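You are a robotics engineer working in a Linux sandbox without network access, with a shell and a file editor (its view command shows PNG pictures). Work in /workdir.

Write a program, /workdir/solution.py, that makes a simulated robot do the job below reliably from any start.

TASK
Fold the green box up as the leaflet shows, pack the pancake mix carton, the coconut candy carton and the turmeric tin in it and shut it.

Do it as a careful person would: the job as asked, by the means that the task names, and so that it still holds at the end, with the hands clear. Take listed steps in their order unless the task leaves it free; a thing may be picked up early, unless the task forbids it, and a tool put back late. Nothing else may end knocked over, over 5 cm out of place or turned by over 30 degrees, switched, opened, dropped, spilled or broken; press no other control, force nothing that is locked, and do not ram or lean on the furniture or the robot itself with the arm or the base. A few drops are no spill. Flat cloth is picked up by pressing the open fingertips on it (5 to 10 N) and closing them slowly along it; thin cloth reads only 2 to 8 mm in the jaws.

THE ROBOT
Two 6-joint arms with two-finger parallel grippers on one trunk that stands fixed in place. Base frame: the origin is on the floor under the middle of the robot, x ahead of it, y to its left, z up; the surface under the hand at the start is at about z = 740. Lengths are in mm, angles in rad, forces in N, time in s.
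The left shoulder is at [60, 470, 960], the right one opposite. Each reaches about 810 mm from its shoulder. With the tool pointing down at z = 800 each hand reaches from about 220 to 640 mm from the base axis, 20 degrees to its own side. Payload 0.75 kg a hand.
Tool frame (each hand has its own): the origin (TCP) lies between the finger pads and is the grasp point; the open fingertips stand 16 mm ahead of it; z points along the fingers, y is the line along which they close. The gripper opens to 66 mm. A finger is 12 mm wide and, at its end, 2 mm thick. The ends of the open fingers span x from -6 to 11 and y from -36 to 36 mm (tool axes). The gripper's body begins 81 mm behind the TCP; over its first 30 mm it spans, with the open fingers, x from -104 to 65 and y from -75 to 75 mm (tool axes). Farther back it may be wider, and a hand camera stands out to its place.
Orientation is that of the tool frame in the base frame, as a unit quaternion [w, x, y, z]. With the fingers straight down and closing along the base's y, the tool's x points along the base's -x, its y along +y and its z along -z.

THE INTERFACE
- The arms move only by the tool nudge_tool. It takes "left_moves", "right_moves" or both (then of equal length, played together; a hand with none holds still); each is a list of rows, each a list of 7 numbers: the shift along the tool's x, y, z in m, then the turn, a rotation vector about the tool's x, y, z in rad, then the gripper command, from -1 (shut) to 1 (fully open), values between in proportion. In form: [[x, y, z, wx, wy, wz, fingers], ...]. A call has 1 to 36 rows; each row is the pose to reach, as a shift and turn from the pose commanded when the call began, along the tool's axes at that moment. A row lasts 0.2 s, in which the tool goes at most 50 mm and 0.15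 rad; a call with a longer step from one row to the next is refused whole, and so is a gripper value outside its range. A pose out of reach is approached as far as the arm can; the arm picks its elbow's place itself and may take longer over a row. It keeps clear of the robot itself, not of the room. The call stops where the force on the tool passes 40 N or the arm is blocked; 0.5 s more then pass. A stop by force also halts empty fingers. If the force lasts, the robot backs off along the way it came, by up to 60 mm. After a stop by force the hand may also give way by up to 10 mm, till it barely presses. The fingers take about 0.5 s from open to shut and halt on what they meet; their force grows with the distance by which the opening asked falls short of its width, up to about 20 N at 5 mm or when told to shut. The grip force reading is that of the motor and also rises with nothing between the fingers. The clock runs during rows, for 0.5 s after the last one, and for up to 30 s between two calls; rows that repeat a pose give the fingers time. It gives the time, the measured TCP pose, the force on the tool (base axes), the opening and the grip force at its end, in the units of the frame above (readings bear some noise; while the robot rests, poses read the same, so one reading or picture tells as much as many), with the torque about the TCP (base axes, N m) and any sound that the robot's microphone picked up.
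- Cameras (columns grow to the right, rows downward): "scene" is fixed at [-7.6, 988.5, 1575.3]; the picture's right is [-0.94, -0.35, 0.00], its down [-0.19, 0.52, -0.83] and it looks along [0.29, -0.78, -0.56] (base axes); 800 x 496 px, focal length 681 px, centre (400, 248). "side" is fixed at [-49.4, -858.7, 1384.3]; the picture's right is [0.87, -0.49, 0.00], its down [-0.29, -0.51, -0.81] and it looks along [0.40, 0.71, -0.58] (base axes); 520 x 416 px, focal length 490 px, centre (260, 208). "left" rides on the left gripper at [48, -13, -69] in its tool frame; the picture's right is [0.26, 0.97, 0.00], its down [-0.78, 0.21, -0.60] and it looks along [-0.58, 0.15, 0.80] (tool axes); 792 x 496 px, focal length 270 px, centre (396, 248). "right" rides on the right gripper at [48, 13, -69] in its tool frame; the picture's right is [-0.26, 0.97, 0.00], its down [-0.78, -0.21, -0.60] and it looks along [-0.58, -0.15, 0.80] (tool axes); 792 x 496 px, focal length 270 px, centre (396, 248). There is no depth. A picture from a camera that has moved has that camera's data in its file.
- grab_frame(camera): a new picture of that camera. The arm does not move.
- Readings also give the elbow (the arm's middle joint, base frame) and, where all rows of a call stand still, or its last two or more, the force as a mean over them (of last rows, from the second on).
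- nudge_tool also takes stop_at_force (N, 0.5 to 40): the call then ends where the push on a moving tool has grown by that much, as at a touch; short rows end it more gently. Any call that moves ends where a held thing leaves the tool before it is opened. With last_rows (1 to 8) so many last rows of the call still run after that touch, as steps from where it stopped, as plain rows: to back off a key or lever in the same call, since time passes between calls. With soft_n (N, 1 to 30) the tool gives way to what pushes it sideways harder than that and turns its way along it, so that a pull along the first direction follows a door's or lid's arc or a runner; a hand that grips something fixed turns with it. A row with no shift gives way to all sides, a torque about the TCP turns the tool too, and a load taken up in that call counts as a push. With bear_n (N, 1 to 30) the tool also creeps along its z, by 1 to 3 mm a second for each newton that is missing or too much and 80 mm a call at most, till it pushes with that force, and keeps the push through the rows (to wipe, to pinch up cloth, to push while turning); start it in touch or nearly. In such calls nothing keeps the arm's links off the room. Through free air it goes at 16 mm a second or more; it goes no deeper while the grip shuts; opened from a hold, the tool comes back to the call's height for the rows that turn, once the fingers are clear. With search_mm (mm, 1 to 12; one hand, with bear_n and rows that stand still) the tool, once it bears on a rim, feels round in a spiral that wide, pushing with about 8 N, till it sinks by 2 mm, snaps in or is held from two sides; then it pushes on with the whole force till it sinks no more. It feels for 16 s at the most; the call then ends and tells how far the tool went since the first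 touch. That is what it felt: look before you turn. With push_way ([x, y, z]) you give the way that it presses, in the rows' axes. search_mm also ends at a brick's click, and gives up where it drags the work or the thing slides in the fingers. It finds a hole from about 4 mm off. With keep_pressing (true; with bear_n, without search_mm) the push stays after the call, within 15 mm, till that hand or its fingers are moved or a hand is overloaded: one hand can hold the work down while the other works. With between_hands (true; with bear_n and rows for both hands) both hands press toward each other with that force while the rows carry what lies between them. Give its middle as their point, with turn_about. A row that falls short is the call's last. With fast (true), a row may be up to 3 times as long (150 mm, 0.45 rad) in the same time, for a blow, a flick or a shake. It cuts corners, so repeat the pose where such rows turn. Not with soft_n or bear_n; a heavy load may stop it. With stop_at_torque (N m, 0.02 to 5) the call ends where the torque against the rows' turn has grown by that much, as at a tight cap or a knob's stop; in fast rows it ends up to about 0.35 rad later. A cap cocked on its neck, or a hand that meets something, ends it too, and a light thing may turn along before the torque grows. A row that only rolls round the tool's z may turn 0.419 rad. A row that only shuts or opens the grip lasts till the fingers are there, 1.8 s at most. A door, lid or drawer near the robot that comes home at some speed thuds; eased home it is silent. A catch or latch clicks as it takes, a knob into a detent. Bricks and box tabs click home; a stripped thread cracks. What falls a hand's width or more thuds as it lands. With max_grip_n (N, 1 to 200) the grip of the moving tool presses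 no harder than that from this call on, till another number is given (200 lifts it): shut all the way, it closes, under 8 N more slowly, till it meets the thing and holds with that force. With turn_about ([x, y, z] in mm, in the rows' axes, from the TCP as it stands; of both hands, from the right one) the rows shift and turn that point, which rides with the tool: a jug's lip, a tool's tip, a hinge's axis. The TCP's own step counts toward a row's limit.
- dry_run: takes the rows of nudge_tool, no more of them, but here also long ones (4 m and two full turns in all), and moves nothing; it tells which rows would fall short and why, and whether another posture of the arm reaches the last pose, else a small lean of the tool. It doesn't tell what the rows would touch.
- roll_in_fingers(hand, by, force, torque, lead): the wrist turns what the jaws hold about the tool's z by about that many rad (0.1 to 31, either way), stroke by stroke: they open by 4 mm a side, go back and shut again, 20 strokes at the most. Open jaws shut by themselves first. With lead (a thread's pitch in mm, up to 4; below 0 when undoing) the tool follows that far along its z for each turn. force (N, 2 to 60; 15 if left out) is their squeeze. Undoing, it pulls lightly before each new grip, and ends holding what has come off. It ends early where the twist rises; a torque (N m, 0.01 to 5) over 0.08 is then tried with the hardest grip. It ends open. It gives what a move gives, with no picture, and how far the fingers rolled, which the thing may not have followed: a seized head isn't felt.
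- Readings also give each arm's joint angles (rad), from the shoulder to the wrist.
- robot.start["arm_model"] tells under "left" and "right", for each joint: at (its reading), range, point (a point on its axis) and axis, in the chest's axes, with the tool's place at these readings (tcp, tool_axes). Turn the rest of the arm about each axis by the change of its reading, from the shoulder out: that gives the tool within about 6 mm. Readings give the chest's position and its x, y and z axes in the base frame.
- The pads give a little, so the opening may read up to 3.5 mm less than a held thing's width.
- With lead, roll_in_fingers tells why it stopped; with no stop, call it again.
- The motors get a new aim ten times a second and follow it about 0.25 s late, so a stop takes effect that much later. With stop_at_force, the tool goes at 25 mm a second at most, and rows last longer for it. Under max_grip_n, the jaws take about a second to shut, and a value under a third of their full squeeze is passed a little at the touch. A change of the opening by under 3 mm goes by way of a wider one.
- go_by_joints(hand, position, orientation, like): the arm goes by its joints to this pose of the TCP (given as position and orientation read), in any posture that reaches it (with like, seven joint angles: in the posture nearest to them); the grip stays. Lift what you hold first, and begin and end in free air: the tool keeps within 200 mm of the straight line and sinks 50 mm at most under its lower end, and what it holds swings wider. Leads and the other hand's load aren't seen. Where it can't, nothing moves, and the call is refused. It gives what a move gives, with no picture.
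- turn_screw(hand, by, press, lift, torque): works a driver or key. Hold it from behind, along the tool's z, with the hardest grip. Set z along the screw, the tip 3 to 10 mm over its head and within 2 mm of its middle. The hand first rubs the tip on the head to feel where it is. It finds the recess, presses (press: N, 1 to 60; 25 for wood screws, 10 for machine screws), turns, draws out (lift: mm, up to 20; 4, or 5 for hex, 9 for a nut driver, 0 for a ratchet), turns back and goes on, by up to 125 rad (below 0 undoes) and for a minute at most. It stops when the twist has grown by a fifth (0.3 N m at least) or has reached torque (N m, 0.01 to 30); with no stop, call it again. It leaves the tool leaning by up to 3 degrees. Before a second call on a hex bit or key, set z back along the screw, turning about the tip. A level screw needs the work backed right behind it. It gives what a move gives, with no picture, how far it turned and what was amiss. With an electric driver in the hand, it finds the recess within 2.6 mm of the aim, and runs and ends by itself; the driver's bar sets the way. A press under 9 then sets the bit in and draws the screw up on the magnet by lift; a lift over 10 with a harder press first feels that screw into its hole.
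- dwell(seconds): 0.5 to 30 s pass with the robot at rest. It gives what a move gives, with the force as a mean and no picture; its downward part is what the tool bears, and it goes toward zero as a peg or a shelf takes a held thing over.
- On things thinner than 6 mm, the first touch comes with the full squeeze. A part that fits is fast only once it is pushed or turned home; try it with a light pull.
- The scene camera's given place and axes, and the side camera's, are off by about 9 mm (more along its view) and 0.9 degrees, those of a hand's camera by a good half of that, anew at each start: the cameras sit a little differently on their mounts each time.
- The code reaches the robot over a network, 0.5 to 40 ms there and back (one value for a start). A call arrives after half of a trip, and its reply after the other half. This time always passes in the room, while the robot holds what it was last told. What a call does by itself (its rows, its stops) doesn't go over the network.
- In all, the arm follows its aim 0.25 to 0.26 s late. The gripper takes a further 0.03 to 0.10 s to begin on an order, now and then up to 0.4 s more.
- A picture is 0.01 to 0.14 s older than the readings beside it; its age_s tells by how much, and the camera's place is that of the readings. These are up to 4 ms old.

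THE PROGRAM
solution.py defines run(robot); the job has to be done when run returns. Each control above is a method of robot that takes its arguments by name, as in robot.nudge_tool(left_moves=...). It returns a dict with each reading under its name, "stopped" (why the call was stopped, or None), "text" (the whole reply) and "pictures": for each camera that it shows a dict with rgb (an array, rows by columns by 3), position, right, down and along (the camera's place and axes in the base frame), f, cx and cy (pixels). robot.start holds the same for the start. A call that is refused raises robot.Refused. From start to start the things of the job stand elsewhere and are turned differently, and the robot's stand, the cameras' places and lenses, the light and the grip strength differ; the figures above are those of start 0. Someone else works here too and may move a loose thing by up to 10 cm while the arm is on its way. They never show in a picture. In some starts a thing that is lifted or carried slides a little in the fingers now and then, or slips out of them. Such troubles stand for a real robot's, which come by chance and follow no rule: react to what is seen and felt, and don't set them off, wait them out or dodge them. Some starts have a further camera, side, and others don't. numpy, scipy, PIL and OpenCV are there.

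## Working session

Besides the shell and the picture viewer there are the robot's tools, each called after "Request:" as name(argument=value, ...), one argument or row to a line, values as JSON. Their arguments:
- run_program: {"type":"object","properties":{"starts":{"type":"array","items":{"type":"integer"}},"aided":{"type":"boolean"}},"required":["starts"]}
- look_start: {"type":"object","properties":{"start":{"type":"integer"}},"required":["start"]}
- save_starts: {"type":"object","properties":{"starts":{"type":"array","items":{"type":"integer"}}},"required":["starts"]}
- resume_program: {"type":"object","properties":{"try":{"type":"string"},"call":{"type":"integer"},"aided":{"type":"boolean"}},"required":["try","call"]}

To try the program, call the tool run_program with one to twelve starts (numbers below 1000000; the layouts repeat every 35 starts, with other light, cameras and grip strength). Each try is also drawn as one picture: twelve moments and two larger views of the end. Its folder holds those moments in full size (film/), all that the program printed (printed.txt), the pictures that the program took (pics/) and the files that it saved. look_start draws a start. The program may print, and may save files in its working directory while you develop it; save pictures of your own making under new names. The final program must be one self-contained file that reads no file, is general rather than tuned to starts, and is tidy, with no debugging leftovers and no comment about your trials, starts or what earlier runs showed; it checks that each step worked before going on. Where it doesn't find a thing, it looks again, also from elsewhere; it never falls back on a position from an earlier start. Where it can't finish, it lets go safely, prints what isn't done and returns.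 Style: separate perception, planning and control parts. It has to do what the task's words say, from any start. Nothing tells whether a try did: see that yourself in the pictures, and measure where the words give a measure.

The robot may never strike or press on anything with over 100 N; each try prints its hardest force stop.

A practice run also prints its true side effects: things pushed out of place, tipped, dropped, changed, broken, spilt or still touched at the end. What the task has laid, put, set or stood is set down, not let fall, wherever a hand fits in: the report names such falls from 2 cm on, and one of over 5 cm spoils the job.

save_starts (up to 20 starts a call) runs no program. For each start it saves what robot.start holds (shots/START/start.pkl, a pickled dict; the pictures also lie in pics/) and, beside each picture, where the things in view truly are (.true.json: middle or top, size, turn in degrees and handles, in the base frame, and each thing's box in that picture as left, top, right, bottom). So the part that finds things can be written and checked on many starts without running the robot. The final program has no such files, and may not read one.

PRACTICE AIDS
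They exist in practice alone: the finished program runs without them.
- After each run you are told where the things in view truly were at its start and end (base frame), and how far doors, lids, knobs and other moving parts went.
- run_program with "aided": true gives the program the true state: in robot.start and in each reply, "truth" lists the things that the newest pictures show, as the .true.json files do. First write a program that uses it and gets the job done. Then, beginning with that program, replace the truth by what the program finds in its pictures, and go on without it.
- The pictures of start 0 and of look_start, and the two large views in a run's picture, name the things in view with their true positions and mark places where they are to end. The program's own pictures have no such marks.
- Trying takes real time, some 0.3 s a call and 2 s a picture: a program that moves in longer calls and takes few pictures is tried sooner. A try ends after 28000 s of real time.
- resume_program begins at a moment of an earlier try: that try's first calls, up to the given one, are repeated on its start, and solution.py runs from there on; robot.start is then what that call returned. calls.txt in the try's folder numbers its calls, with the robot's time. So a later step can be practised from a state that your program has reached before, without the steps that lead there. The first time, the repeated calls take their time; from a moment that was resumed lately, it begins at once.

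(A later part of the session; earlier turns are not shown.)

```bash
cd /workdir; sed -n 1,310p src/e_job.py
```

```text
# =====================================================================================
# CONTROL: the job
# =====================================================================================

class Job:
    def __init__(self, robot):
        self.hands = Hands(robot)
        self.arms = {h: self.hands[h].arm for h in HANDS}
        self.cameras = [name for name in robot.start["pictures"] if name not in HANDS]
        self.box = self.leaflet = self.table = self.table_edge = None
        self.places, self.packed, self.pins = {}, [], {}

    def obstacles(self, without=None, leaflet=True):
        """Balls on the leaflet and on the goods that lie about."""
        goods = [good_balls(n, T) for n, T in self.places.items() if n != without and n not in self.packed]
        return np.vstack([np.zeros((0, 4)), *goods] + ([leaflet_balls(self.leaflet)] if leaflet and self.leaflet is not None else []))

    def look_from(self, left, right):
        poses = {"left": looking_pose(1, *left), "right": looking_pose(-1, *right)}
        self.hands.move({h: [T, T] for h, T in poses.items()}, step=45)
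        return [self.hands.look(h) for h in HANDS]

    def survey(self):
        """Find everything, and calibrate both arms on the blank's outline."""
        hands = self.hands
        calibrations = [hands[h].calibration for h in HANDS]
        first = [hands.look(h) for h in HANDS]
        high = first + [view for look in HIGH_LOOKS for view in self.look_from(look, look)]
        fixed = [hands.look(camera) for camera in self.cameras]
        place = find_blank(high + fixed)
        if place is None:
            raise Failed("the green box was not found")
        low = [view for looks in zip(INNER_LOOKS, OUTER_LOOKS) for view in self.look_from(*looks)]
        hands.move({"left": [looking_pose(1, *OUTER_LOOKS[-1])]}, step=45)
        low += [view for looks in list(zip(OUTER_LOOKS, INNER_LOOKS))[::-1] for view in self.look_from(*looks)]
        box, _, _ = fit_box(high, Box(place), shift=25, reaches=(40, 30, 20, 12, 8, 5), calibrations=calibrations)
        self.box, agreeing, _ = fit_box(high + low, box, shift=25, reaches=(30, 20, 12, 8, 5, 3, 3), calibrations=calibrations)
        fit_box(fixed, self.box, shift=0.01, reaches=(20, 12, 8, 5, 3))
        self.mounts = {camera: view.slack for camera, view in zip(self.cameras, fixed)}
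        views = high + low + fixed
        self.leaflet, self.table_edge = find_leaflet(high + fixed), find_table_edge(high + fixed)
        self.places = {name: find_good(views, name)[1] for name in GOODS}
        covered = cdist(GRID.reshape(-1, 2), self.obstacles(leaflet=False)[:, :2]).min(axis=1) < 28
        self.table = np.maximum(overview(views, "table") + overview(views, "card"), covered.reshape(GRID.shape[:2]))
        print("survey", agreeing, np.round(self.box.place[:2, 3]), "edge", self.table_edge, "leaflet", np.round(self.leaflet[:2, 3]))  # DEBUG
        for hand in HANDS[::-1]:
            self.park(hand)

    def workplace(self, x, y, yaw, margin):
        """A place for the box near the wanted one, well on the table and clear of the leaflet."""
        place = on_table(max(x, self.table_edge + 60), y, rad(yaw))
        return place if self.leaflet is None else clear_of_leaflet(self.box, place, self.leaflet, margin)

    def make_room(self, target):
        for name in sorted(GOODS, key=lambda name: -abs(self.places[name][1, 3])):
            if in_the_way(name, self.places[name], self.box, target):
                self.carry(name, free_spot(name, self.places[name], self.box, target, self.table, self.table_edge, self.obstacles(name)))

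    def angle(self, name):
        """How far a crease is folded, in degrees. The two creases of the wall's top count as one."""
        return np.degrees(self.box.angles[name] + (self.box.angles["inner"] if name == "top" else 0))

    def go(self, name, way):
        self.hands.go(name, way, np.vstack([self.obstacles(), standing_balls(self.box)]))

    def park(self, name):
        point = np.array([330.0, 380.0 * self.arms[name].side, 900.0])
        self.go(name, Way(pose(point, leaning(self.arms[name], point, 0)), OPEN))

    def press(self, ways, force, above=35):
        """Bring hands down on way points till each bears with about this force."""
        for h, way in ways.items():
            self.go(h, way.shifted(above * Z))
            self.pins[h] = (way, force, 0.6 * force)
        self.hands.move({h: [w.shifted(8 * Z)] for h, w in ways.items()}, step=9, free=False)
        self.hands.move({h: [w.shifted(0 * Z, -Z * share * force) for share in (0, 0.3, 0.6)] for h, w in ways.items()}, step=6, free=False)
        self.keep_pressing()
        return {h: self.pins[h][2] for h in ways}

    def keep_pressing(self):
        """Put right the force of the hands that hold something down."""
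        for _ in range(4):
            ways = {}
            for h, (way, force, push) in self.pins.items():
                missing = force - self.hands[h].force[2]
                if abs(missing) > 3.5:
                    push = max(push + np.clip(0.8 * missing, -8, 8), 0.4 * force)
                    self.pins[h], ways[h] = (way, force, push), [way.shifted(0 * Z, -Z * push)]
            if not ways:
                break
            self.hands.move(ways, free=False)

    def let_up(self, *names, height=45):
        goals = {h: self.hands[h].goal for h in names}
        self.pins = {h: pin for h, pin in self.pins.items() if h not in names}
        self.hands.move({h: [T, pose(10 * Z) @ T, pose(height * Z) @ T] for h, T in goals.items()}, step=10, free=False)

    def drag(self, place):
        """Slide the blank to a place with a hand at each end of its floor."""
        plans = plan_drag(self.arms, self.box, place, self.table_edge, self.obstacles())
        spots, plans = {h: (0, plans[h][0], CARD) for h in HANDS}, {h: plans[h][1] for h in HANDS}
        push = self.press(plans, 14)
        hands = self.hands
        first = {h: hands[h].pose[:3, 3] for h in HANDS}
        shifts = {h: [apply(blend(self.box.place, place, share), spot) - apply(self.box.place, spot)
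                      for share in np.linspace(0.125, 1, 8)] for h, spot in spots.items()}
        hands.move({h: [plans[h].shifted(s, -Z * push[h]) for s in shifts[h]] for h in HANDS}, step=8, free=False)
        lead = dict.fromkeys(HANDS, 0 * Z)
        for _ in range(3):
            short = {h: (shifts[h][-1] - hands[h].pose[:3, 3] + first[h]) * (1, 1, 0) for h in HANDS}

            if max(map(np.linalg.norm, short.values())) < 3:
                break
            lead = {h: lead[h] + short[h] for h in HANDS}
            hands.move({h: [plans[h].shifted(shifts[h][-1] + lead[h], -Z * push[h])] for h in HANDS}, step=5, free=False)
        for hand in (hands[h] for h in HANDS):
            hand.aim = hand.q
        self.let_up(*HANDS)
        self.locate()

    def touch_down(self, name, way):
        """Lower a hand toward a way point in small steps, till it rests lightly on what lies about there."""
        hands, hand = self.hands, self.hands[name]
        hands.move({name: [way.shifted(10 * Z), way.shifted(5 * Z)]}, step=4, free=False)
        free, lowest, unmoved = hand.force[2], hand.pose[2, 3], 0
        for height in np.arange(3.8, -18, -1.2):
            hands.move({name: [way.shifted(height * Z)]}, free=False)
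            unmoved = (unmoved + 1) * (hand.pose[2, 3] > lowest - 0.4)
            lowest = hand.pose[2, 3]
            eased = 1.5 * unmoved * (lowest < way.T[2, 3] + 2.5)

            if unmoved and hand.force[2] > free + 7 - eased:
                break

    def raise_end(self, stance):
        """Lift the lid's end of the blank by friction on its edge, so that it comes to rest a little off the table."""
        hands, hand = self.hands, self.hands["right"]
        hands.move({"right": [stance.way(stance.OUTER, stance.length + 14, 9, SCOOP)]}, max_grip_n=200)
        hands.settle("right")
        self.touch_down("right", stance.way(stance.OUTER, stance.length + 14, -CARD / 2, SCOOP))
        hands.set_grip("right", [0.0] * 6, 4)
        self.report("edge w%.0f" % hand.width, "right", stance)  # DEBUG
        first = stance.place(hand.pose, stance.OUTER, hand.width)[1]
        hand.restart_from(holding_way(stance, 0, first - 7, -9))
        ways = [holding_way(stance, 0, first - low, -7) for low in (5, 3, 3)]
        radius, width = stance.length + 13 - (OPEN - hand.width) / 2, hand.width
        ways += [edge_way(stance, a, radius, first, width) for a in (0.2, 0.6, 1.2, 2, 3.5, 5.5, 8, 11, 14, 17, 20, 23, 23, 23)]
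        hands.move({"right": ways}, step=13, free=False, slew=0.008, max_grip_n=5)
        self.report("raised w%.0f" % hand.width, "right", stance)  # DEBUG
        hands.move({"right": [edge_way(stance, a, radius, first, width) for a in (23, 23, 18, 13, 9)]}, step=13, free=False, max_grip_n=5)
        self.report("lowered w%.0f" % hand.width, "right", stance)  # DEBUG
        hands.set_grip("right", [OPEN] * 2, 200)

    def bend_lid(self, stance, angle):
        """Get a fingertip under the lid's end and fold it up well beyond where it is to rest."""
        hands = self.hands
        out, up = stance.edge(angle)
        low = max(up - 16, 2.5)
        hands.move({"right": [stance.way(stance.OUTER, out + 14, low + rise, RAMP) for rise in (20, 0)]}, step=12, free=False)
        hands.settle("right")
        hands.move({"right": [stance.way(stance.OUTER, out - 22, low, RAMP)]}, step=6, free=False)
        self.report("under", "right", stance)  # DEBUG
        hands.move({"right": bending_ways(stance, np.linspace(angle + 4, LID_SET, 12))}, step=20, free=False)
        hands.dwell(4)
        self.report("up", "right", stance)  # DEBUG
        ways = bending_ways(stance, np.linspace(LID_SET, 0.4 * LID_SET, 6))
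        hands.move({"right": ways + [ways[-1].shifted(stance.frame[:3, :3] @ (45, 0, 20))]}, step=20, free=False)

    def crease_lid(self):
        """Fold the lid up some way, and crease its wings and its flap while they are in the air."""
        stance, swept = plan_precrease(self.arms, self.box, "lid", self.obstacles())
        lid = card_balls(self.box.folded({"lid": rad(LID_SET)}), family("lid"))
        pin = plan_pin(self.arms["left"], self.box, [(0, 128), (0, 136)], [(swept, 16, 0), (lid, 8, 0), (standing_balls(self.box), 4, 0), (self.obstacles(), 15, 0)])
        self.park("left")
        self.go("right", stance.way(stance.OUTER, stance.length + 14, 30, SCOOP))
        self.press({"left": pin}, 20)
        for _ in range(5):
            self.locate()
            if self.angle("lid") > 2.5:
                break
            self.raise_end(stance.on(self.box))
        state(self)  # DEBUG
        if self.angle("lid") < 25:
            self.bend_lid(stance.on(self.box), self.angle("lid"))
        for name, least, final, lid in (("far wing", 14, 88, None), ("near wing", 14, 88, None), ("flap", 35, 108, 1)):
            self.locate()
            state(self)  # DEBUG
            if self.angle(name) < least and self.angle("lid") > 15:
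                self.turn_pinched(name, final, lid or self.angle("lid"))
        self.let_up("left")
        self.locate()

    def turn_pinched(self, name, final, lid):
        """Pinch a wing or the flap of the raised lid and turn it to some degrees, while the lid comes to some others."""
        hands, first = self.hands, (self.angle(name), self.angle("lid"))
        hold = plan_pinch(self.arms, self.box, name, np.linspace(first, (final, lid), 5), np.vstack([self.obstacles(), hands.balls("left")]))
        start = pinching_ways(self.box, name, *hold, [first], 36.0)[0]
        self.go("right", start.shifted(-(95 if "wing" in name else 55) * start.T[:3, 2]))
        hands.move({"right": [start]}, step=12)
        hands.settle("right")
        hands.set_grip("right", [0.0] * 3, 200)
        print(" pinched", name, hold, hands["right"].width, short(true_box(hands)))  # DEBUG
        hands.move({"right": pinching_ways(self.box, name, *hold, np.linspace(first, (final, lid), 14))}, step=25, free=False)
        hands.dwell(2.5)
        print(" turned", hands["right"].width, hands["right"].force, short(true_box(hands)), np.round(true_box(hands).place[:2, 3]))  # DEBUG
        back = pinching_ways(self.box, name, *hold, np.linspace((final, lid), (final / 2, max(lid, 6)), 6))
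        free = Way(back[-1].T, 30.0)
        hands.move({"right": back + [free, free, free.shifted(-(95 if "wing" in name else 55) * free.T[:3, 2])]}, step=20, free=False)

    def catch_edge(self, worker, stance, force):
        """Set the outer fingertip on the table beside a flat edge and shut it softly against that. Gives its height."""
        hands, hand = self.hands, self.hands[worker]
        hands.move({worker: [stance.way(stance.OUTER, stance.length + 9, 9, SCOOP)]}, max_grip_n=200)
        hands.settle(worker)
        way = stance.way(stance.OUTER, stance.length + 5, -CARD / 2, SCOOP)
        self.touch_down(worker, way)
        give = stance.across(hand.give(way.at, stance.frame[:3, 0] * (force + 4)))
        sink, T = max((5 + give[0]) * np.sin(rad(-SCOOP)) + give[1], 0) + 1, hand.goal
        ways = [Way(pose(-Z * sink * share) @ T, width) for share, width in ((0.3, OPEN), (0.55, 56), (0.8, 46), (1, 34), (1, 0), (1, 0), (1, 0))]
        hands.move({worker: ways}, step=50, free=False, max_grip_n=force)
        self.tipnote("caught", worker, stance)  # DEBUG
        return stance.place(hand.pose, stance.OUTER, hand.width)[1] - np.sin(rad(-SCOOP)) * (OPEN - hand.width) / 2

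    def lever_side(self, worker, stance):
        """Crease a flat side by one of its ears, which is far easier to lift, so that it stays off the table."""
        hands, hand = self.hands, self.hands[worker]
        low = self.catch_edge(worker, stance, 6)
        hand.restart_from(levering_ways(stance, low - 7, [(0, 0)])[0])
        ways = [levering_ways(stance, low - slack, [(0, 0)])[0] for slack in (5, 3.5, 2, 1)]
        ways += levering_ways(stance, low, LEVER_STEPS if self.angle(stance.ear) > 8 else LEVER_STEPS[:7])
        hands.move({worker: ways}, step=20, free=False, slew=0.010, max_grip_n=6)
        self.tipnote("levered", worker, stance)  # DEBUG
        self.let_panel_go(worker, stance)

    def lift_by_tip(self, worker, stance):
        """Crease a flat panel that bends easily by friction on its edge, so that it stays off the table."""
        hands, hand = self.hands, self.hands[worker]
        low = self.catch_edge(worker, stance, 6)
        hand.restart_from(holding_way(stance, 0, low - 7, 4))
        ways = [holding_way(stance, 0, low - slack, 4) for slack in (5, 3.5, 2, 1)]
        ways += [holding_way(stance, a, polar(stance.length, a)[1] + low, 4) for a in 56 * np.linspace(0.08, 1, 12) ** 1.5]
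        hands.move({worker: ways}, step=20, free=False, slew=0.010, max_grip_n=6)
        self.tipnote("tipped", worker, stance)  # DEBUG
        self.let_panel_go(worker, stance)

    def let_panel_go(self, worker, stance):
        hand = self.hands[worker]
        outs = stance.place(hand.pose, stance.OUTER, hand.width)[0] + 20, stance.length + 9
        self.hands.set_grip(worker, [OPEN], 200)
        self.hands.move({worker: [stance.way(stance.OUTER, out, 66, SCOOP) for out in outs]}, step=12, free=False)

    def lift_panel(self, worker, stance):
        """Get a fingertip well under a raised edge and carry it on till it stands steeply."""
        hands, hand, angle = self.hands, self.hands[worker], self.angle(stance.name)
        out, up = stance.edge(angle)
        low = max(up - 11, 1.5)
        hands.move({worker: [stance.way(stance.OUTER, out + beside, height, SCOOP) for beside, height in ((12, 62), (10, low + 8), (5, low))]},
                   step=12, free=False, max_grip_n=200)
        hands.set_grip(worker, [0.0] * 5, 6)
        self.tipnote("deep", worker, stance)  # DEBUG
        ways = [holding_way(stance, a, stance.edge(a)[1] + max(low - up, -9), 4) for a in np.linspace(angle, 66, 10)]
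        hands.move({worker: ways}, step=20, free=False, slew=0.010, max_grip_n=7)
        self.tipnote("raised", worker, stance)  # DEBUG

    def tipnote(self, tag, worker, stance):  # DEBUG
        b = true_box(self.hands); stance = stance.on(b)  # DEBUG
        print(" ", tag, np.round(b.place[:2, 3]), round(np.degrees(yaw_of(b.place))), short(b, 0.01), "tip", np.round(stance.place(self.hands[worker].pose, 1, self.hands[worker].width), 1), "w%.0f" % self.hands[worker].width, np.round(stance.across(self.hands[worker].force)), np.round(self.hands[other(worker)].force))  # DEBUG

    def get_behind(self, worker, stance):
        """Lift a panel till it is seen to lean on the fingertip. Gives the stance as the box then lies."""
        for _ in range(7):
            self.keep_pressing()
            self.locate()
            stance, rest = stance.on(self.box), self.angle(stance.name)
            if rest > 52:
                out, up = stance.edge(min(rest, 80))
                self.hands.move({worker: [stance.way(stance.OUTER, out + 14, up + rise, SCOOP) for rise in (15, -12)]}, step=12, free=False)
                return stance
            if rest >= 7:
                self.lift_panel(worker, stance)
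            elif "side" in stance.name:
                self.lever_side(worker, ear_stance(self.box, stance))
                continue
            elif stance.name == "top":
                self.lift_by_tip(worker, stance)
                continue
            else:
                raise Failed(f"the {stance.name} lies flat")
            self.locate()
            if self.angle(stance.name) + self.angle("front") * (stance.name == "top") > 52:
                return stance.on(self.box)
            self.let_panel_go(worker, stance)
        raise Failed(f"the {stance.name} could not be lifted")

    def push_over(self, worker, stance, final, hold):
        """Fold a raised panel over to some degrees, and hold it there."""
        hands, hand, finger = self.hands, self.hands[worker], stance.OUTER
        radius = stance.length - 10

        def tip():
            return stance.place(hand.pose, finger, hand.width)

        hand.grip = hand.width
        over = min(final, 132)
        if "side" in stance.name:
            hands.move({worker: sweeping_ways(stance, np.linspace(0, 90, 7))}, step=20, free=False, max_grip_n=200)
            hands.dwell(1)
            self.tipnote("swept", worker, stance)  # DEBUG
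```

```bash
cd /workdir; sed -n 310,610p src/e_job.py
```

```text
            self.tipnote("swept", worker, stance)  # DEBUG
            hands.move({worker: sweeping_ways(stance, np.linspace(75, 0, 6))}, step=20, free=False)
            self.tipnote("back", worker, stance)  # DEBUG
        ways = over_ways(stance, np.linspace(88, over, 6))
        hands.move({worker: ways}, step=6, free=False, max_grip_n=200)
        self.report("over", worker, stance)  # DEBUG
        aim, goal = polar(radius, over, CARD / 2), polar(radius, final, CARD / 2)
        aim += (aim - tip()).clip(-5, 5) * (1, 0)
        for _ in range(8 * (final > over)):
            miss = tip()[1] - goal[1]
            if miss < 1:
                break
            aim += np.clip(min(0.7 * miss + 1.5, (30 - np.linalg.norm(hand.force)) / 2), 0, 10) * np.array([-0.45, -1])
            hands.move({worker: [stance.way(finger, *aim, SCOOP / 2, AJAR, (-3, -5))] * 6}, step=3, free=False)
            self.report("down", worker, stance)  # DEBUG
        hands.dwell(hold)
        self.report("held", worker, stance)  # DEBUG
        ways = [stance.way(finger, *polar(radius - 3, a, 6), SCOOP / 2, AJAR) for a in np.linspace(final - 15, 0.6 * final, 3)]
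        out = polar(stance.length, 0.6 * final - 8)[0] + 10
        ways += [stance.way(finger, out, up, SCOOP / 2, AJAR) for up in (radius, stance.length + 25)]
        hands.move({worker: ways}, step=12, free=False)
        self.report("done", worker, stance)  # DEBUG

    def fold_over(self, name, final, hold):
        """Crease a panel so far over that it springs back to about upright."""
        worker, stance, pin = plan_fold(self.arms, self.box.folded({"back": 0, "lid": 0}), name, final, self.obstacles())
        print("==", name, worker, stance.along, stance.lean, stance.flip, "pin", np.round(apply(inverse(stance.frame) @ pin.T, pin.at)), np.round(pin.T[:3, 2], 2))  # DEBUG
        self.park(other(worker))
        self.go(worker, stance.way(stance.OUTER, stance.length + 8, 70 if "side" in name else 90, SCOOP))
        self.press({other(worker): pin}, 22, 35 if "side" in name else 60)
        self.push_over(worker, self.get_behind(worker, stance), final, hold)
        self.let_up(other(worker))
        self.locate()

    def note(self, tag):  # DEBUG
        r = self.hands.robot.grab_frame(camera="scene"); b = {t["name"]: t for t in r["truth"]}["green box"]  # DEBUG
        print(tag, b["centre"], b["yaw"], b.get("tilt"), angles(r))  # DEBUG

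    def turn_ear(self, worker, name, hold, final):
        """Pinch an ear and turn it about its crease to some degrees."""
        hands, angle = self.hands, self.angle(name)
        start = ear_ways(self.box, name, *hold, [angle], 30.0)[0]
        self.go(worker, start.shifted(50 * Z))
        hands.move({worker: [start]}, step=12)
        hands.settle(worker)
        first = max(angle, EAR_GRIPPED)
        hands.move({worker: ear_ways(self.box, name, *hold, np.linspace(angle, first + 0.1, 4), 18.0)}, step=10, free=False)
        hands.set_grip(worker, [0.0] * 5, 10)
        there = ear_ways(self.box, name, *hold, np.linspace(first, final, 20))
        hands.move({worker: there}, step=25, free=False)
        hands.dwell(2.5)
        print(name, hold, "pushed", np.degrees(true_box(hands).angles[name]).round(), np.degrees(true_box(hands).angles[PANELS[name].parent]).round(), hands[worker].force, hands[worker].width, apart(hands[worker].pose, there[-1].T))  # DEBUG
        back = ear_ways(self.box, name, *hold, [-90, *np.linspace(final, 90, 7)])[2:]
        free = Way(back[-1].T, 24.0)
        hands.move({worker: back + [free, free, free, free.shifted(50 * Z)]}, step=25, free=False, max_grip_n=200)

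    def fold_ears(self, end, final):
        worker, holds, pin = plan_ears(self.arms, self.box, end, self.obstacles())
        self.park(worker)
        self.press({other(worker): pin}, 15)
        for name, hold in holds.items():
            self.locate()
            self.turn_ear(worker, name, hold, final)
        self.let_up(other(worker))
        self.locate()

    def curl_inner_wall(self, stance):
        """Crease the inner wall till its edge stands well off the table."""
        inner = Stance(self.box, "top", 0, stance.lean, stance.flip)
        self.go("left", inner.way(inner.OUTER, inner.length + 8, inner.length + 10, SCOOP))
        inner = self.get_behind("left", inner)
        self.hands["left"].grip = self.hands["left"].width
        ways = [inner.way(inner.OUTER, out, 45, SCOOP, 40.0, (-4, 0)) for out in (16, 6, 35, 64)]
        self.hands.move({"left": ways[:2]}, step=6, free=False, max_grip_n=200)
        self.report("curled", "left", inner)  # DEBUG
        self.hands.move({"left": [way.shifted(0 * Z) for way in ways[2:]] + [ways[-1].shifted(25 * Z)]}, step=10, free=False)

    def fold_front(self):
        hands = self.hands
        stance, pin = plan_front(self.arms, self.box, self.obstacles())
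        print("== front", stance.lean, stance.flip, "pin", np.round(apply(inverse(self.box.place) @ pin.T, pin.at)), np.round(pin.T[:3, 2], 2))  # DEBUG
        self.park("left")
        self.press({"right": pin}, 22)
        self.curl_inner_wall(stance)
        self.locate()
        state(self)  # DEBUG
        stance = stance.on(self.box)
        ways = rolling_ways(stance, self.angle("front"), self.angle("top"))
        self.go("left", ways[0].shifted(30 * Z + 15 * stance.frame[:3, 0]))
        hands.move({"left": ways[:1]}, step=10)
        for way in ways[1:]:
            hands.move({"left": [way]}, step=6, free=False)
            b = true_box(hands, True); print("inner", np.round(stance.on(b).place(hands["left"].pose, -1, hands["left"].width)), "w%.0f" % hands["left"].width, "F", np.round(stance.across(hands["left"].force)), [round(np.degrees(b.angles[n])) for n in ("front", "top", "inner", "near side", "far side", "near front ear", "far front ear")], np.round(b.place[:2, 3]))  # DEBUG
        self.fix_tabs(stance)
        self.let_up("right")
        self.locate()

    def snap_tabs(self, stance):
        """Pinch the double wall low down, ease it upward till the tabs ride over the floor, and push them into their slots."""
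        hands = self.hands

        def pinch(up, width, push=0):
            return Way(stance.way(stance.MIDDLE, -5 - width / 7, up, 0, 0).T, width, -Z * push)

        hands.move({"left": [pinch(25, 28), pinch(8, 28)] + [pinch(8, 0)] * 5}, step=3, free=False, max_grip_n=200)
        for up in (13, 17, 21):
            hands.move({"left": [pinch(up, 0)] * 3}, step=3, free=False)
            print("snap", hands["left"].width)  # DEBUG
            if hands["left"].width < 11:
                break
        for push in (14, 22, 29):
            if hands["left"].force[2] < 25:
                hands.move({"left": [pinch(up - 2, 0, push)] * 6}, free=False)
                print("pushed", hands["left"].force, short(true_box(hands))[:32])  # DEBUG
        hands.move({"left": [pinch(up - 2, width) for width in (0, 14, 20, 30)]}, free=False)

    def fix_tabs(self, stance):
        """Work the inner wall's tabs into their slots, till both are heard to click home."""
        self.hands.heard = ""
        for _ in range(4):
            self.snap_tabs(stance)
            self.let_up("left", height=55)
            self.press({"left": wall_hold(self.box, 0, 0.0, True)}, 27)
            self.hands.dwell(2)
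            print("seated", short(true_box(self.hands))[:32])  # DEBUG
            self.let_up("left")
            if self.hands.heard.count("click") >= 2:
                return
            self.go("left", Way(stance.way(stance.MIDDLE, -14, 75, 0, 0).T, 44.0))
            self.hands.move({"left": [Way(stance.way(stance.MIDDLE, -14, 35, 0, 0).T, 44.0)]}, step=10, free=False)
        raise Failed("the tabs did not click home")

    def spot_good(self, worker, name):
        """Find a good anew with one hand's camera."""
        view = self.hands.look(worker)
        _, guess = find_good([view], name, self.places[name])
        place, sharpness = fit_good([view], name, guess)
        print("  spot", name[:7], np.round(place[:2, 3] - self.places[name][:2, 3]), round(sharpness, 2))  # DEBUG
        self.keep("spot", [view], (name, self.places[name]))  # DEBUG
        if abs(wrap(yaw_of(place) - yaw_of(self.places[name]))) > np.pi / 2:
            place = place @ pose(rotation=turn(Z * np.pi))
        if GOODS[name].round:
            place[:3, :3] = self.places[name][:3, :3]
        self.places[name] = place
        return place

    def pick_up(self, name, berth):
        """Take a good off what it lies on. Gives the hand, its hold on the good, and how the good is to lie."""
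        hands = self.hands
        worker, hold, berth = plan_carry(self.arms, name, self.places[name], berth, self.obstacles(name), standing_balls(self.box))
        self.park(other(worker))
        self.go(worker, Way(pose(65 * Z) @ self.places[name] @ hold, OPEN))
        place = self.spot_good(worker, name)
        hands.move({worker: [pose(up * Z) @ place @ hold for up in (50, 28)]})
        hands.settle(worker)
        hands.move({worker: [place @ hold]}, step=8)
        hands.set_grip(worker, [0.0] * 4, 200)
        print(name[:7], worker, "width", hands[worker].width, hands.reply[worker + "_gripper_force"], np.round(berth[:2, 3]))  # DEBUG
        hands.move({worker: [pose(up * Z) @ place @ hold for up in (14, 14, 14)]}, step=4, free=False)
        print("  lifted", hands[worker].width, hands[worker].force)  # DEBUG
        return worker, hold, berth

    def carry(self, name, berth):
        """Pick a good up and set it down on a berth. One that slips out is looked for and taken again."""
        hands, width = self.hands, GOODS[name].size[1]
        for _ in range(5):
            worker, hold, end = self.pick_up(name, berth)
            height = TABLE_Z + carrying_height(self.places[name], end, np.vstack([self.obstacles(name, False), standing_balls(self.box)]))
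            ways = [pose((*T[:2, 3], height), T[:3, :3]) @ hold for T in (self.places[name], end)]
            for path, step in ((ways[:1], 15), (ways, 20), ([pose(12 * Z) @ end @ hold], 10)):
                if abs(hands[worker].width - width + 1) < 5:
                    hands.move({worker: path}, step=step, free=False)
                    hands.settle(worker)
                    print("  carried", hands[worker].width, hands[worker].force)  # DEBUG
            if abs(hands[worker].width - width + 1) < 5:
                hands.move({worker: [pose(-1 * Z) @ end @ hold]}, step=4, free=False)
                hands.set_grip(worker, [width + 7] * 3, 200)
                self.let_up(worker)
                self.places[name] = end
                return
            hands.set_grip(worker, [OPEN] * 2, 200)
            self.let_up(worker)
        raise Failed(f"the {name} could not be carried")

    def pack(self, name):
        self.carry(name, self.box.place @ GOODS[name].berth)
        self.packed.append(name)
        self.locate()

    def tow(self, place):
        """Pull the box to a place by its front wall."""
        hands = self.hands
        self.go("left", wall_hold(self.box, -25, 34.0))
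        hands.move({"left": [wall_hold(self.box, 20, 34.0)]}, step=12)
        hands.set_grip("left", [0.0] * 3, 200)
        there = Box(place, self.box.angles)
        hands.move({"left": [wall_hold(there, 19, 0.0)]}, step=12, free=False)
        hands.set_grip("left", [34.0] * 2, 200)
        self.let_up("left")
        self.locate()

    def lid_note(self, tag):  # DEBUG
        b = true_box(self.hands, True); S = Stance(b, "back", 0, 0, 1)  # DEBUG
        tips = {h: [np.round(apply(inverse(S.frame) @ self.hands[h].pose, (4, s * self.hands[h].width / 2, 16))[[0, 2]]).tolist() for s in (1, -1)] for h in HANDS}  # DEBUG
        print(tag, [round(np.degrees(b.angles[n])) for n in ("back", "lid", "flap", "near wing", "far wing")], np.round(b.place[:2, 3]), round(np.degrees(yaw_of(b.place))), tips, [np.round(S.across(self.hands[h].force)).tolist() for h in HANDS])  # DEBUG

    def lift_lid(self, stance):
        """Raise the back wall by the flap, till it stays well up."""
        hands, flap = self.hands, self.angle("flap")
        start = lifting_ways(stance, flap, [0], 34.0)[0]
        self.go("right", start.shifted(-45 * start.T[:3, 2]))
        hands.move({"right": [start]}, step=12)
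        hands.set_grip("right", [0.0] * 3, 200)
        self.lid_note("pinched w%.1f" % hands["right"].width)  # DEBUG
        hands.move({"right": lifting_ways(stance, flap, np.linspace(0, LID_LIFTED, 12))}, step=18, free=False)
        hands.dwell(3)
        self.lid_note("lifted w%.1f" % hands["right"].width)  # DEBUG
        back = lifting_ways(stance, flap, np.linspace(LID_LIFTED, 40, 5))
        free = Way(back[-1].T, 40.0)
        hands.move({"right": back + [free, free, free.shifted(-50 * free.T[:3, 2])]}, step=18, free=False)
        self.locate()

    def shut(self):
        hands = self.hands
        lifting, pushing, pin = plan_lid(self.arms, self.box, self.obstacles())
        print("== lid", lifting.lean, lifting.flip, pushing.lean, pushing.flip, np.round(apply(inverse(self.box.place) @ pin.T, pin.at)), np.round(pin.T[:3, 2], 2))  # DEBUG
        self.park("right")
        self.press({"left": pin}, 14)
        self.lift_lid(lifting)
        self.lid_note("rest")  # DEBUG
        ways = pushing_ways(pushing.on(self.box), np.linspace(self.angle("back") + self.angle("lid") - 10, 125, 14))
        self.go("right", ways[0].shifted(-30 * ways[0].T[:3, 2]))
        for part in (ways[:5], ways[5:10], ways[10:]):
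            hands.move({"right": part}, step=15, free=False)
            self.lid_note("pushed")  # DEBUG
        self.box = self.box.folded({"back": rad(90), "lid": rad(37)})
        hands.move({"left": [pose(-up * pin.T[:3, 2] + 0.4 * up * Z) @ pin.T for up in (0, 15, 70)]}, step=12, free=False)
        self.locate()
        pushing = pushing.on(self.box)
        hands.move({"right": pushing_ways(pushing, np.linspace(125, LID_HELD, 5))}, step=10, free=False)
        self.lid_note("lower")  # DEBUG
        hands.move({"right": bracing_ways(pushing)}, step=8, free=False)
        self.lid_note("braced")  # DEBUG
        self.locate()
        stance = plan_tuck(self.arms, self.box, np.vstack([self.obstacles(), hands.balls("right")]))
        ways = tucking_ways(stance)
        self.go("left", ways[0].shifted(-25 * ways[0].T[:3, 2]))
        for way in ways:
            hands.move({"left": [way]}, step=5, free=False)
            self.lid_note("tuck")  # DEBUG
        hands.move({"left": [stance.way(stance.OUTER, *lid_point(a, 165), 15, OPEN, (0, -push))
                             for a, push in ((171, 0), (175, 3), (180, 8), (180, 12))]}, step=5, free=False)
        self.lid_note("shut")  # DEBUG
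        hands.dwell(3)
        self.let_up(*HANDS)
        self.lid_note("end")  # DEBUG

    def withdraw(self):
        """Let go of everything and take both hands up."""
        self.pins = {}
        for h in HANDS:
            hand = self.hands[h]
            hand.grip = min(hand.width + 10, OPEN)
            for _ in range(2):
                try:
                    T = hand.pose
                    rise = max(TABLE_Z + 105 - T[2, 3], 0)
                    self.hands.move({h: [T, T] + [pose(share * (0.7 * rise * Z - 0.3 * rise * T[:3, 2])) @ T for share in (0.2, 1)]},
                                    step=12, free=False, max_grip_n=200)
                    break
                except Failed as trouble:
                    print(f"Withdrawing the {h} hand: {trouble}")

    def attempt(self, what, step, *arguments):
        try:
            step(*arguments)
        except Failed as trouble:
            print(f"Trouble with {what}: {trouble}")
            self.withdraw()
            self.locate()

    def achieve(self, what, done, step, *arguments):
        """Try a step till it is seen to be done."""
        for _ in range(3):
            if not done():
                self.attempt(what, step, *arguments)
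        if not done():
            raise Failed(f"{what} did not work")

    def bring_to(self, move, x, y, yaw, margin):
        """Get the box to about a place."""
        target = self.workplace(x, y, yaw, margin)
        for near in ((13, rad(4.5)), (15, rad(6)), (22, rad(8))):
            if np.any(np.greater(apart(self.box.place, target), near)):
                self.attempt("placing the box", move, target)

    def crease(self, name, least, final, hold):
        self.achieve("folding the " + name, lambda: self.angle(name) > least, self.fold_over, name, final, hold)
```

```bash
cd /workdir; cat dev/common_dev.py dev/e29.py; cat tools/mock.py tools/build.sh tools/common.py
```

```text
import pickle, os
def frame(z, x):
    z=unit(z); x=unit(np.array(x,float)-z*(np.array(x)@z))
    return np.array([x,np.cross(z,x),z]).T
def tips(p,R,lat=0.0):
    return pose(np.asarray(p,float)-R@np.array([5.0,lat,16.0]),R)
DOWN=frame([0,0,-1],[-1,0,0])
def truth_box(reply):
    T={t['name']:t for t in reply['truth']}; b=T['green box']
    return on_table(*b['centre'][:2],rad(b['yaw']))
def angles(reply):
    return {t['name'][10:]:t['now'] for t in reply.get('truth',[]) if 'now' in t and abs(t['now'])>.5}
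def dev_calibrate(H,box):
    views=[]
    c=box.place[:3,3]
    for h,sg in (('left',1),('right',-1)):
        H.move({other(h):[pose([300,-sg*400,980],DOWN)]},step=40)
        for (dx,dy,z,tx,ty,yaw) in [(-30,120,900,0,-.3,0),(-60,60,830,.3,-.5,1.2),(-10,130,820,-.1,-.2,-1.2),(-100,20,850,.5,-.6,0),(0,170,810,.3,0,0.3),(-70,80,880,-.1,-.6,-.7),(-40,100,810,.5,-.7,.8)]:
            R=frame([tx,ty*sg,-1],[-np.cos(yaw),np.sin(yaw)*sg,0])
            T=pose([c[0]+dx,c[1]+(dy if sg>0 else -dy-130),z],R)
            if H[h].calibration.joints(T) is None: print('skip'); continue
            H.move({h:[T,T]},step=40); views.append(H.look(h))
            print(h,'err',np.round(H[h].pose[:3,3]-T[:3,3],1))
    H.move({'right':[pose([300,-400,980],DOWN)]},step=40)
    box,n,doubt=fit_box(views,box,shift=10,reaches=(30,20,12,8,5,3,3),calibrations=[H[h].calibration for h in HANDS])
    print('box',np.round(box.place[:2,3],1),np.degrees(yaw_of(box.place)),n,doubt)
    for h in HANDS: v=H[h].calibration.values; print(h,np.round(np.degrees(v[:12]),2),np.round(v[12:15],1),np.round(np.degrees(v[15:]),2))
    return box,views
def save_state(H,box,name):
    pickle.dump((H.hand,box),open('/workdir/tmp/state_%s.pkl'%name,'wb')) if False else None
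    pickle.dump(dict(hands={h:{k:v for k,v in vars(H[h]).items() if k not in('arm','calibration')}|dict(values=H[h].calibration.values) for h in HANDS},place=box.place,angles=box.angles),open('/workdir/tmp/state_%s.pkl'%name,'wb'))
def load_state(robot,name):
    s0=pickle.load(open('/workdir/shots/0/start.pkl','rb'))
    st=robot.start
    class R0: start=s0
    H=Hands(R0); H.robot=robot
    d=pickle.load(open('/workdir/tmp/state_%s.pkl'%name,'rb'))
    for h in HANDS:
        v=dict(d['hands'][h]); H[h].calibration.values=v.pop('values'); vars(H[h]).update(v)
    return H,Box(d['place'],d['angles'])

def show(H,tag,cam='scene'):
    r=H.robot.grab_frame(camera=cam)
    T={t['name']:t for t in r.get('truth',[])}
    b=T.get('green box',{})
    print(tag,b.get('centre'),b.get('yaw'),b.get('tilt'),angles(r),'| F',H['left'].force,H['right'].force)
def tip_of(H,h,box):
    return np.round(apply(inverse(box.place)@H[h].pose,[5,0,16]),1)
def bt(box,p,z,x,lat=0.0):
    "tip pose given in box frame"
    return box.place@tips(p,frame(z,x),lat)
def stiffness(H):
    "regress joint torque on lag"
    rows=[]
    for h,told,q,F,M,way in H.log:
        a=H[h].arm; _,_,axes,T=a.links(q)
        rows.append((told-q, -(a.levers(q,T[:3,3])@F/1000+axes@M), a.weight_torques(q)))
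    d,t,g=map(np.array,zip(*rows))
    K=[]
    for j in range(6):
        A=np.c_[d[:,j],g[:,j]]; c=np.linalg.lstsq(A,t[:,j],rcond=None)[0]; K.append(c[0])
        print('joint',j,np.round(c,2),'rms',np.round(np.std(t[:,j]-A@c),3),'of',np.round(np.std(t[:,j]),3))
    return np.array(K)
def _key(r): return '/workdir/tmp/st/%.2f_%.1f_%.1f.pkl'%(r['t'],r['left_position'][0],r['right_position'][1])
_send=Hands.send
def _saving_send(self,*a,**k):
    return _save(self,_send(self,*a,**k))
def _save(self,r):
    if os.environ.get('MOCK'): return r
    pickle.dump({h:{k:v for k,v in vars(self[h]).items() if k not in('arm','calibration')}|dict(values=self[h].calibration.values) for h in HANDS}|dict(reply={k:v for k,v in r.items() if k!='pictures'}),open(_key(r),'wb'))
    return r
Hands.send=_saving_send
def resume(robot,fallback='cal12'):
    H,box=load_state(robot,fallback)
    import glob
    num=lambda f:np.array(os.path.basename(f)[:-4].split('_'),float)
    fs=[f for f in glob.glob('/workdir/tmp/st/*.pkl') if np.all(abs(num(f)-num(_key(robot.start)))<(3,4,4))]
    ds=[pickle.load(open(f,'rb')) for f in sorted(fs,key=os.path.getmtime,reverse=True)]
    far=lambda d:sum(np.abs(np.array(d['reply'][h+'_position'])-robot.start[h+'_position']).max()+.2*abs(d['reply'][h+'_grip_width']-robot.start[h+'_grip_width']) for h in HANDS)+abs(d['reply']['t']-robot.start['t'])
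    if not ds: raise SystemExit('RESYNC!! '+_key(robot.start))
    d=min(ds,key=far); print('resumed at',_key(robot.start)[16:],'off %.2f'%far(d))
    for h in HANDS:
        v=dict(d[h]); H[h].calibration.values=v.pop('values'); vars(H[h]).update(v)
    H.reply=robot.start
    return H,None
TN={'near side':'right side','far side':'left side','near wing':'right lid wing','far wing':'left lid wing','flap':'lid flap','inner':'inner wall','top':'wall top','front':'front wall','back':'back wall','lid':'lid',
 'near front ear':'right front ear','far front ear':'left front ear','near back ear':'right back ear','far back ear':'left back ear'}
_known={}
GAUGE=[np.eye(4)]
def true_box(H,look=False):
    r=H.robot.grab_frame(camera='scene') if look else H.reply
    for t in r.get('truth',[]): _known[t['name']]=t
    b=_known['green box']
    return Box(GAUGE[0]@on_table(*b['centre'][:2],rad(b['yaw'])),{n:rad(_known['green box '+t]['now']) for n,t in TN.items() if 'green box '+t in _known})
_count=[0]
def dev_keep(self,tag,views,extra=None):
    if os.environ.get('MOCK'): return
    _count[0]+=1
    pickle.dump(dict(views=[dict(rgb=cv2.imencode('.jpg',v.rgb[:,:,::-1],[1,97,cv2.IMWRITE_JPEG_SAMPLING_FACTOR,cv2.IMWRITE_JPEG_SAMPLING_FACTOR_444])[1],bgr=1,f=v.f,c=v.centre+.5,given=v.given,q=v.q,slack=v.slack,hand=None if v.calibration is None else ('left' if v.calibration.arm.side>0 else 'right'),values=None if v.calibration is None else v.calibration.values) for v in views],extra=extra),open('k%03d_%s.pkl'%(_count[0],tag),'wb'))
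Job.keep=dev_keep
def dev_locate(self,*a,**k):
    if os.environ.get('MOCK'): return
    H=self.hands; views=[]
    for c in (*HANDS,'scene'):
        r=H.robot.grab_frame(camera=c); p=r['pictures'][c]
        views.append(View(p,H[c].calibration,H[c].q) if c in HANDS else View(p))
        if c=='scene': views[-1].slack=self.mounts[c]
        for t in r.get('truth',[]): _known[t['name']]=t
    before=self.box; self.box=true_box(H)
    self.keep('loc',views,dict(place=self.box.place,angles=self.box.angles,before=(before.place,before.angles),t=H.reply['t'],widths=[H[h].width for h in HANDS]))
Job.locate=dev_locate
_survey=Job.survey
def dev_survey(self):
    _known.update({t['name']:t for t in self.hands.robot.start.get('truth',[])})
    _survey(self)
    if 'truth' in self.hands.robot.start:
        GAUGE[0]=self.box.place@inverse(true_box(self.hands).place)
    pickle.dump(dict({k:v for k,v in vars(self).items() if k not in('hands','arms','box')},gauge=GAUGE[0]),open('job.pkl','wb'))
Job.survey=dev_survey
def dev_report(self,t,h,S):
    H=self.hands; hand=H[h]; b=true_box(H); a=b.angles[S.name]; S2=S.on(b); p=S2.place(hand.pose,1,hand.width)
    sh=apply(inverse(S.frame)@S2.frame,[0,0,0])
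    print(t,'tip',np.round(p,1),'r,u %.1f %.1f'%(p@(np.cos(a),np.sin(a)),p@(-np.sin(a),np.cos(a))),'F',np.round(S.across(hand.force)),'ang %.1f'%np.degrees(a),np.round(sh[:2]))
Job.report=dev_report
def job(robot,folder=None):
    H,box=resume(robot)
    J=Job.__new__(Job); J.hands=H; J.arms={h:H[h].arm for h in HANDS}
    vars(J).update(dict(leaflet=None,table_edge=200,packed=[],pins={},places={},mounts={'scene':np.zeros(6)},cameras=['scene']))
    if folder: vars(J).update(pickle.load(open('/workdir/runs/%s/job.pkl'%folder,'rb'))); GAUGE[0]=J.gauge
    J.box=true_box(H,True); J.locate(); return J
def state(J): print('STATE t%.0f'%J.hands.reply['t'],np.round(J.box.place[:2,3]),round(np.degrees(yaw_of(J.box.place))),{''.join(w[0] for w in n.split()) if ' ' in n else n:round(np.degrees(a)) for n,a in J.box.angles.items() if abs(a)>.03})

def short(b,least=.03): return ' '.join('%s=%.0f'%(''.join(w[0] for w in n.split()) if ' ' in n else n,np.degrees(a)) for n,a in b.angles.items() if abs(a)>least)

import builtins
def print(*a,**k):
    if os.environ.get('MOCK'): return builtins.print(*a,**k)
    with open('log.txt','a') as f: builtins.print(*a,file=f,**k)
def say(*a): builtins.print(*a); print(*a) if not os.environ.get('MOCK') else 0
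def start_number(): return int(os.getcwd().split('start')[-1]) if 'start' in os.getcwd() else int(os.environ.get('START',0))
def mock_job(J,robot):
    J.box=Box(truth_box(robot.start)); J.table_edge=230; J.leaflet=on_table(640,0,0); J.table=np.ones(GRID.shape[:2]); _known.update({t['name']:t for t in robot.start['truth']})
    J.places={n:on_table(*_known[n]['centre'][:2],rad(_known[n]['yaw'])) for n in GOODS}; Job.spot_good=lambda s,w,n:s.places[n]
    def after(name,effect):
        f=getattr(Job,name)
        def g(s,*a):
            r=f(s,*a); effect(s,*a); return r
        setattr(Job,name,g)
    def fold(s,**k): s.box=s.box.folded({n.replace('_',' '):rad(a) for n,a in k.items()})
    for n in ('drag','tow'): after(n,lambda s,p:setattr(s,'box',Box(p,s.box.angles)))
    after('lever_side',lambda s,w,S:fold(s,**{S.name:18})); after('lift_by_tip',lambda s,w,S:fold(s,top=18,front=12))
    for n in ('lift_panel','press_onto'): after(n,lambda s,w,S:fold(s,**{S.name:60 if S.name!='top' else 42}))
    after('curl_inner_wall',lambda s,S:fold(s,top=22,front=17))
    after('push_over',lambda s,w,S,f,h:fold(s,**{S.name:.6*(f-6)},**({S.name.replace('side',e+' ear'):-25 for e in ('front','back')} if 'side' in S.name else {})))
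    after('turn_ear',lambda s,w,n,h,f:fold(s,**{n:88})); after('seat_tabs',lambda s:fold(s,front=90,top=93,inner=87))
    after('raise_end',lambda s,S:fold(s,lid=4)); after('bend_lid',lambda s,S,a:fold(s,lid=35)); after('lift_lid',lambda s,S:fold(s,back=38))
    after('pick_up',lambda s,n,b:[setattr(s.hands[h],'width',GOODS[n].size[1]) for h in HANDS])
    Job.carry=lambda s,n,b:(s.pick_up(n,b),s.let_up(*HANDS),s.places.__setitem__(n,b))
def lid_part(J):
    J.achieve('lid',lambda:J.angle('lid')>20,J.crease_lid); state(J)
    for n,least,a,hold in (('far wing',84,164,5),('near wing',84,164,5),('flap',40,104,2)):
        J.crease(n,least,a,hold); state(J)
def run(robot):
    J=Job(robot); H=J.hands
    mock_job(J,robot) if os.environ.get('MOCK') else J.survey()
    rep=Job.report
    Job.report=lambda s,t,*a:rep(s,t,*a) if t not in('down',) else None
    try:
        if start_number() in (0,7):
            J.make_room(J.workplace(385,160,180,12)); J.bring_to(J.drag,385,160,180,12); state(J)
            lid_part(J)
        else:
            J.make_room(J.workplace(390,15,172,12))
            for name,margin in (('far side',14),('near side',8)):
                J.bring_to(J.drag,390,15,172,margin); state(J)
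                J.crease(name,86,158,5); state(J)
            J.bring_to(J.drag,390,5,176,8); state(J)
            for end,final in (('front',154),('back',160)):
                J.achieve(end+' ears',lambda:min(J.angle(f'{s} {end} ear') for s in ('near','far'))>78,J.fold_ears,end,final); state(J)
            J.achieve('front',lambda:J.angle('top')>170,J.fold_front); state(J)
            J.park('right'); J.bring_to(J.tow,385,160,180,12); state(J)
            lid_part(J)
            for name in GOODS: J.pack(name)
            J.park('right'); J.bring_to(J.tow,385,30,180,12); state(J)
            J.shut(); J.park('left'); J.park('right'); H.dwell(5); J.locate()
    except Failed as e: say('FAIL',e)
    state(J); say('END t%.0f'%H.reply['t'],short(J.box))
"""mock.py [run_dir call]: runs solution.py on an ideal robot to catch errors"""
import sys,os,pickle,glob,json,io,contextlib; os.environ['MOCK']='1'
sys.path.insert(0,'/workdir'); sys.path.insert(0,'/workdir/tools')
import numpy as np, solution as S, common
s0=common.start(0)
class Robot:
    class Refused(Exception): pass
    def __init__(s,start):
        s.start=start; s.arm={h:S.Arm(h,s0) for h in S.HANDS}; s.r=dict(start); s.t=0; s.calls=0
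        s.q={h:np.array(start[h+'_joint angles'])[S.Arm.JOINTS] for h in S.HANDS}
    def nudge_tool(s,**k):
        s.calls+=1
        for h in S.HANDS:
            rows=k.get(h+'_moves')
            if not rows: continue
            T0=s.arm[h].tool(s.q[h]); n=len(rows)
            for r in rows:
                q=s.arm[h].joints(T0@S.pose(np.array(r[:3])*1000,S.turn(r[3:6])),s.q[h])
                if q is None: print('MOCK unreachable',h); continue
                s.q[h]=q
            s.r[h+'_joint angles']=list(np.insert(s.q[h],2,0)); s.r[h+'_position']=list(s.arm[h].tool(s.q[h])[:3,3]); s.r[h+'_grip_width']=(rows[-1][6]+1)*33
        s.t+=n*.2+.5
        return dict(s.r,stopped=None,text='')
    def grab_frame(s,camera): s.calls+=1; return dict(pictures={camera:s0['pictures'][camera]},truth=s.r.get('truth',[]))
    def go_by_joints(s,**k): return dict(s.r,stopped=None,text='')
    def dwell(s,seconds): return dict(s.r,stopped=None,text='')
if len(sys.argv)>2:
    t=[l.split()[1] for l in open(sys.argv[1]+'/calls.txt') if l.split()[0]==sys.argv[2]][0]
    fs=[f for f in glob.glob('/workdir/tmp/st/*.pkl') if abs(float(os.path.basename(f).split('_')[0])-float(t))<.06]
    start=pickle.load(open(max(fs,key=os.path.getmtime),'rb'))['reply']
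else:
    start=dict(s0,truth=list(common.truth(0).values()))
R=Robot(start); out=io.StringIO()
try:
    with contextlib.redirect_stdout(out): S.run(R)
finally:
    L=out.getvalue().split('\n'); print('\n'.join([l for l in L[:-4] if 'MOCK' in l][:8]+L[-int(os.environ.get("N",4)):])); print('mock time',round(R.t),'calls',R.calls)
#!/bin/bash
# build.sh [extra files]: concatenates src into solution.py
cd /workdir; cat src/[a-z]_*.py "$@" > solution.py
import json,glob,pickle,numpy as np,cv2
def loadpic(path):
    p=json.load(open(path+'.json'))
    for k in ('position','right','down','along'): p[k]=np.array(p[k],float)
    p['rgb']=cv2.imread(path+'.png')[:,:,::-1].copy()
    return p
def truth(s):
    T={}
    for f in glob.glob(f'/workdir/shots/{s}/pics/*.true.json'):
        for t in json.load(open(f))['things']: T[t['name']]=t
    return T
def start(s): return pickle.load(open(f'/workdir/shots/{s}/start.pkl','rb'))
def proj(p,P):
    d=np.asarray(P,float)-p['position']; z=d@p['along']
    return np.stack([p['cx']+p['f']*(d@p['right'])/z,p['cy']+p['f']*(d@p['down'])/z],-1)
def load_views(path,G):
    "G = globals of the solution code"
    d=pickle.load(open(path,'rb')); s0=start(0)
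    cal={h:G['Calibration'](G['Arm'](h,s0)) for h in ('left','right')}
    V=[]
    for v in d['views']:
        g=v['given']
        p=dict(rgb=cv2.imdecode(v['rgb'],1)[:,:,::-1 if v.get('bgr') else 1].copy(),f=v['f'],cx=v['c'][0],cy=v['c'][1],position=g[:3,3],right=g[:3,0],down=g[:3,1],along=g[:3,2])
        if v['hand']: cal[v['hand']].values=v['values']
        V.append(G['View'](p,cal[v['hand']],v['q']) if v['hand'] else G['View'](p))
        if 'slack' in v and not v['hand']: V[-1].slack=v['slack']; V[-1].update()
    return V,cal,d['extra']
def sheet(images,cols,scale=0.5):
    h,w=int(496*scale),int(800*scale)
    out=np.zeros((h*((len(images)+cols-1)//cols),w*cols,3),np.uint8)
    for i,im in enumerate(images):
        im=cv2.resize(im,None,fx=scale,fy=scale,interpolation=cv2.INTER_AREA)[:h,:w]
        out[i//cols*h:i//cols*h+im.shape[0],i%cols*w:i%cols*w+im.shape[1]]=im
    return out[:,:,::-1]
def overlay(view,box,G,colour=(255,0,0)):
    im=view.rgb.copy()
    for n,T in box.frames().items():
        P=G['apply'](T,G['PANELS'][n].edge_points+G['Z']*G['CARD']/2)
        for u,v in view.project(P[view.local(P)[:,2]>20]): 
            if abs(u)<2000 and abs(v)<2000: cv2.circle(im,(int(round(u*8)),int(round(v*8))),6,colour,-1,shift=3)
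    return im
```

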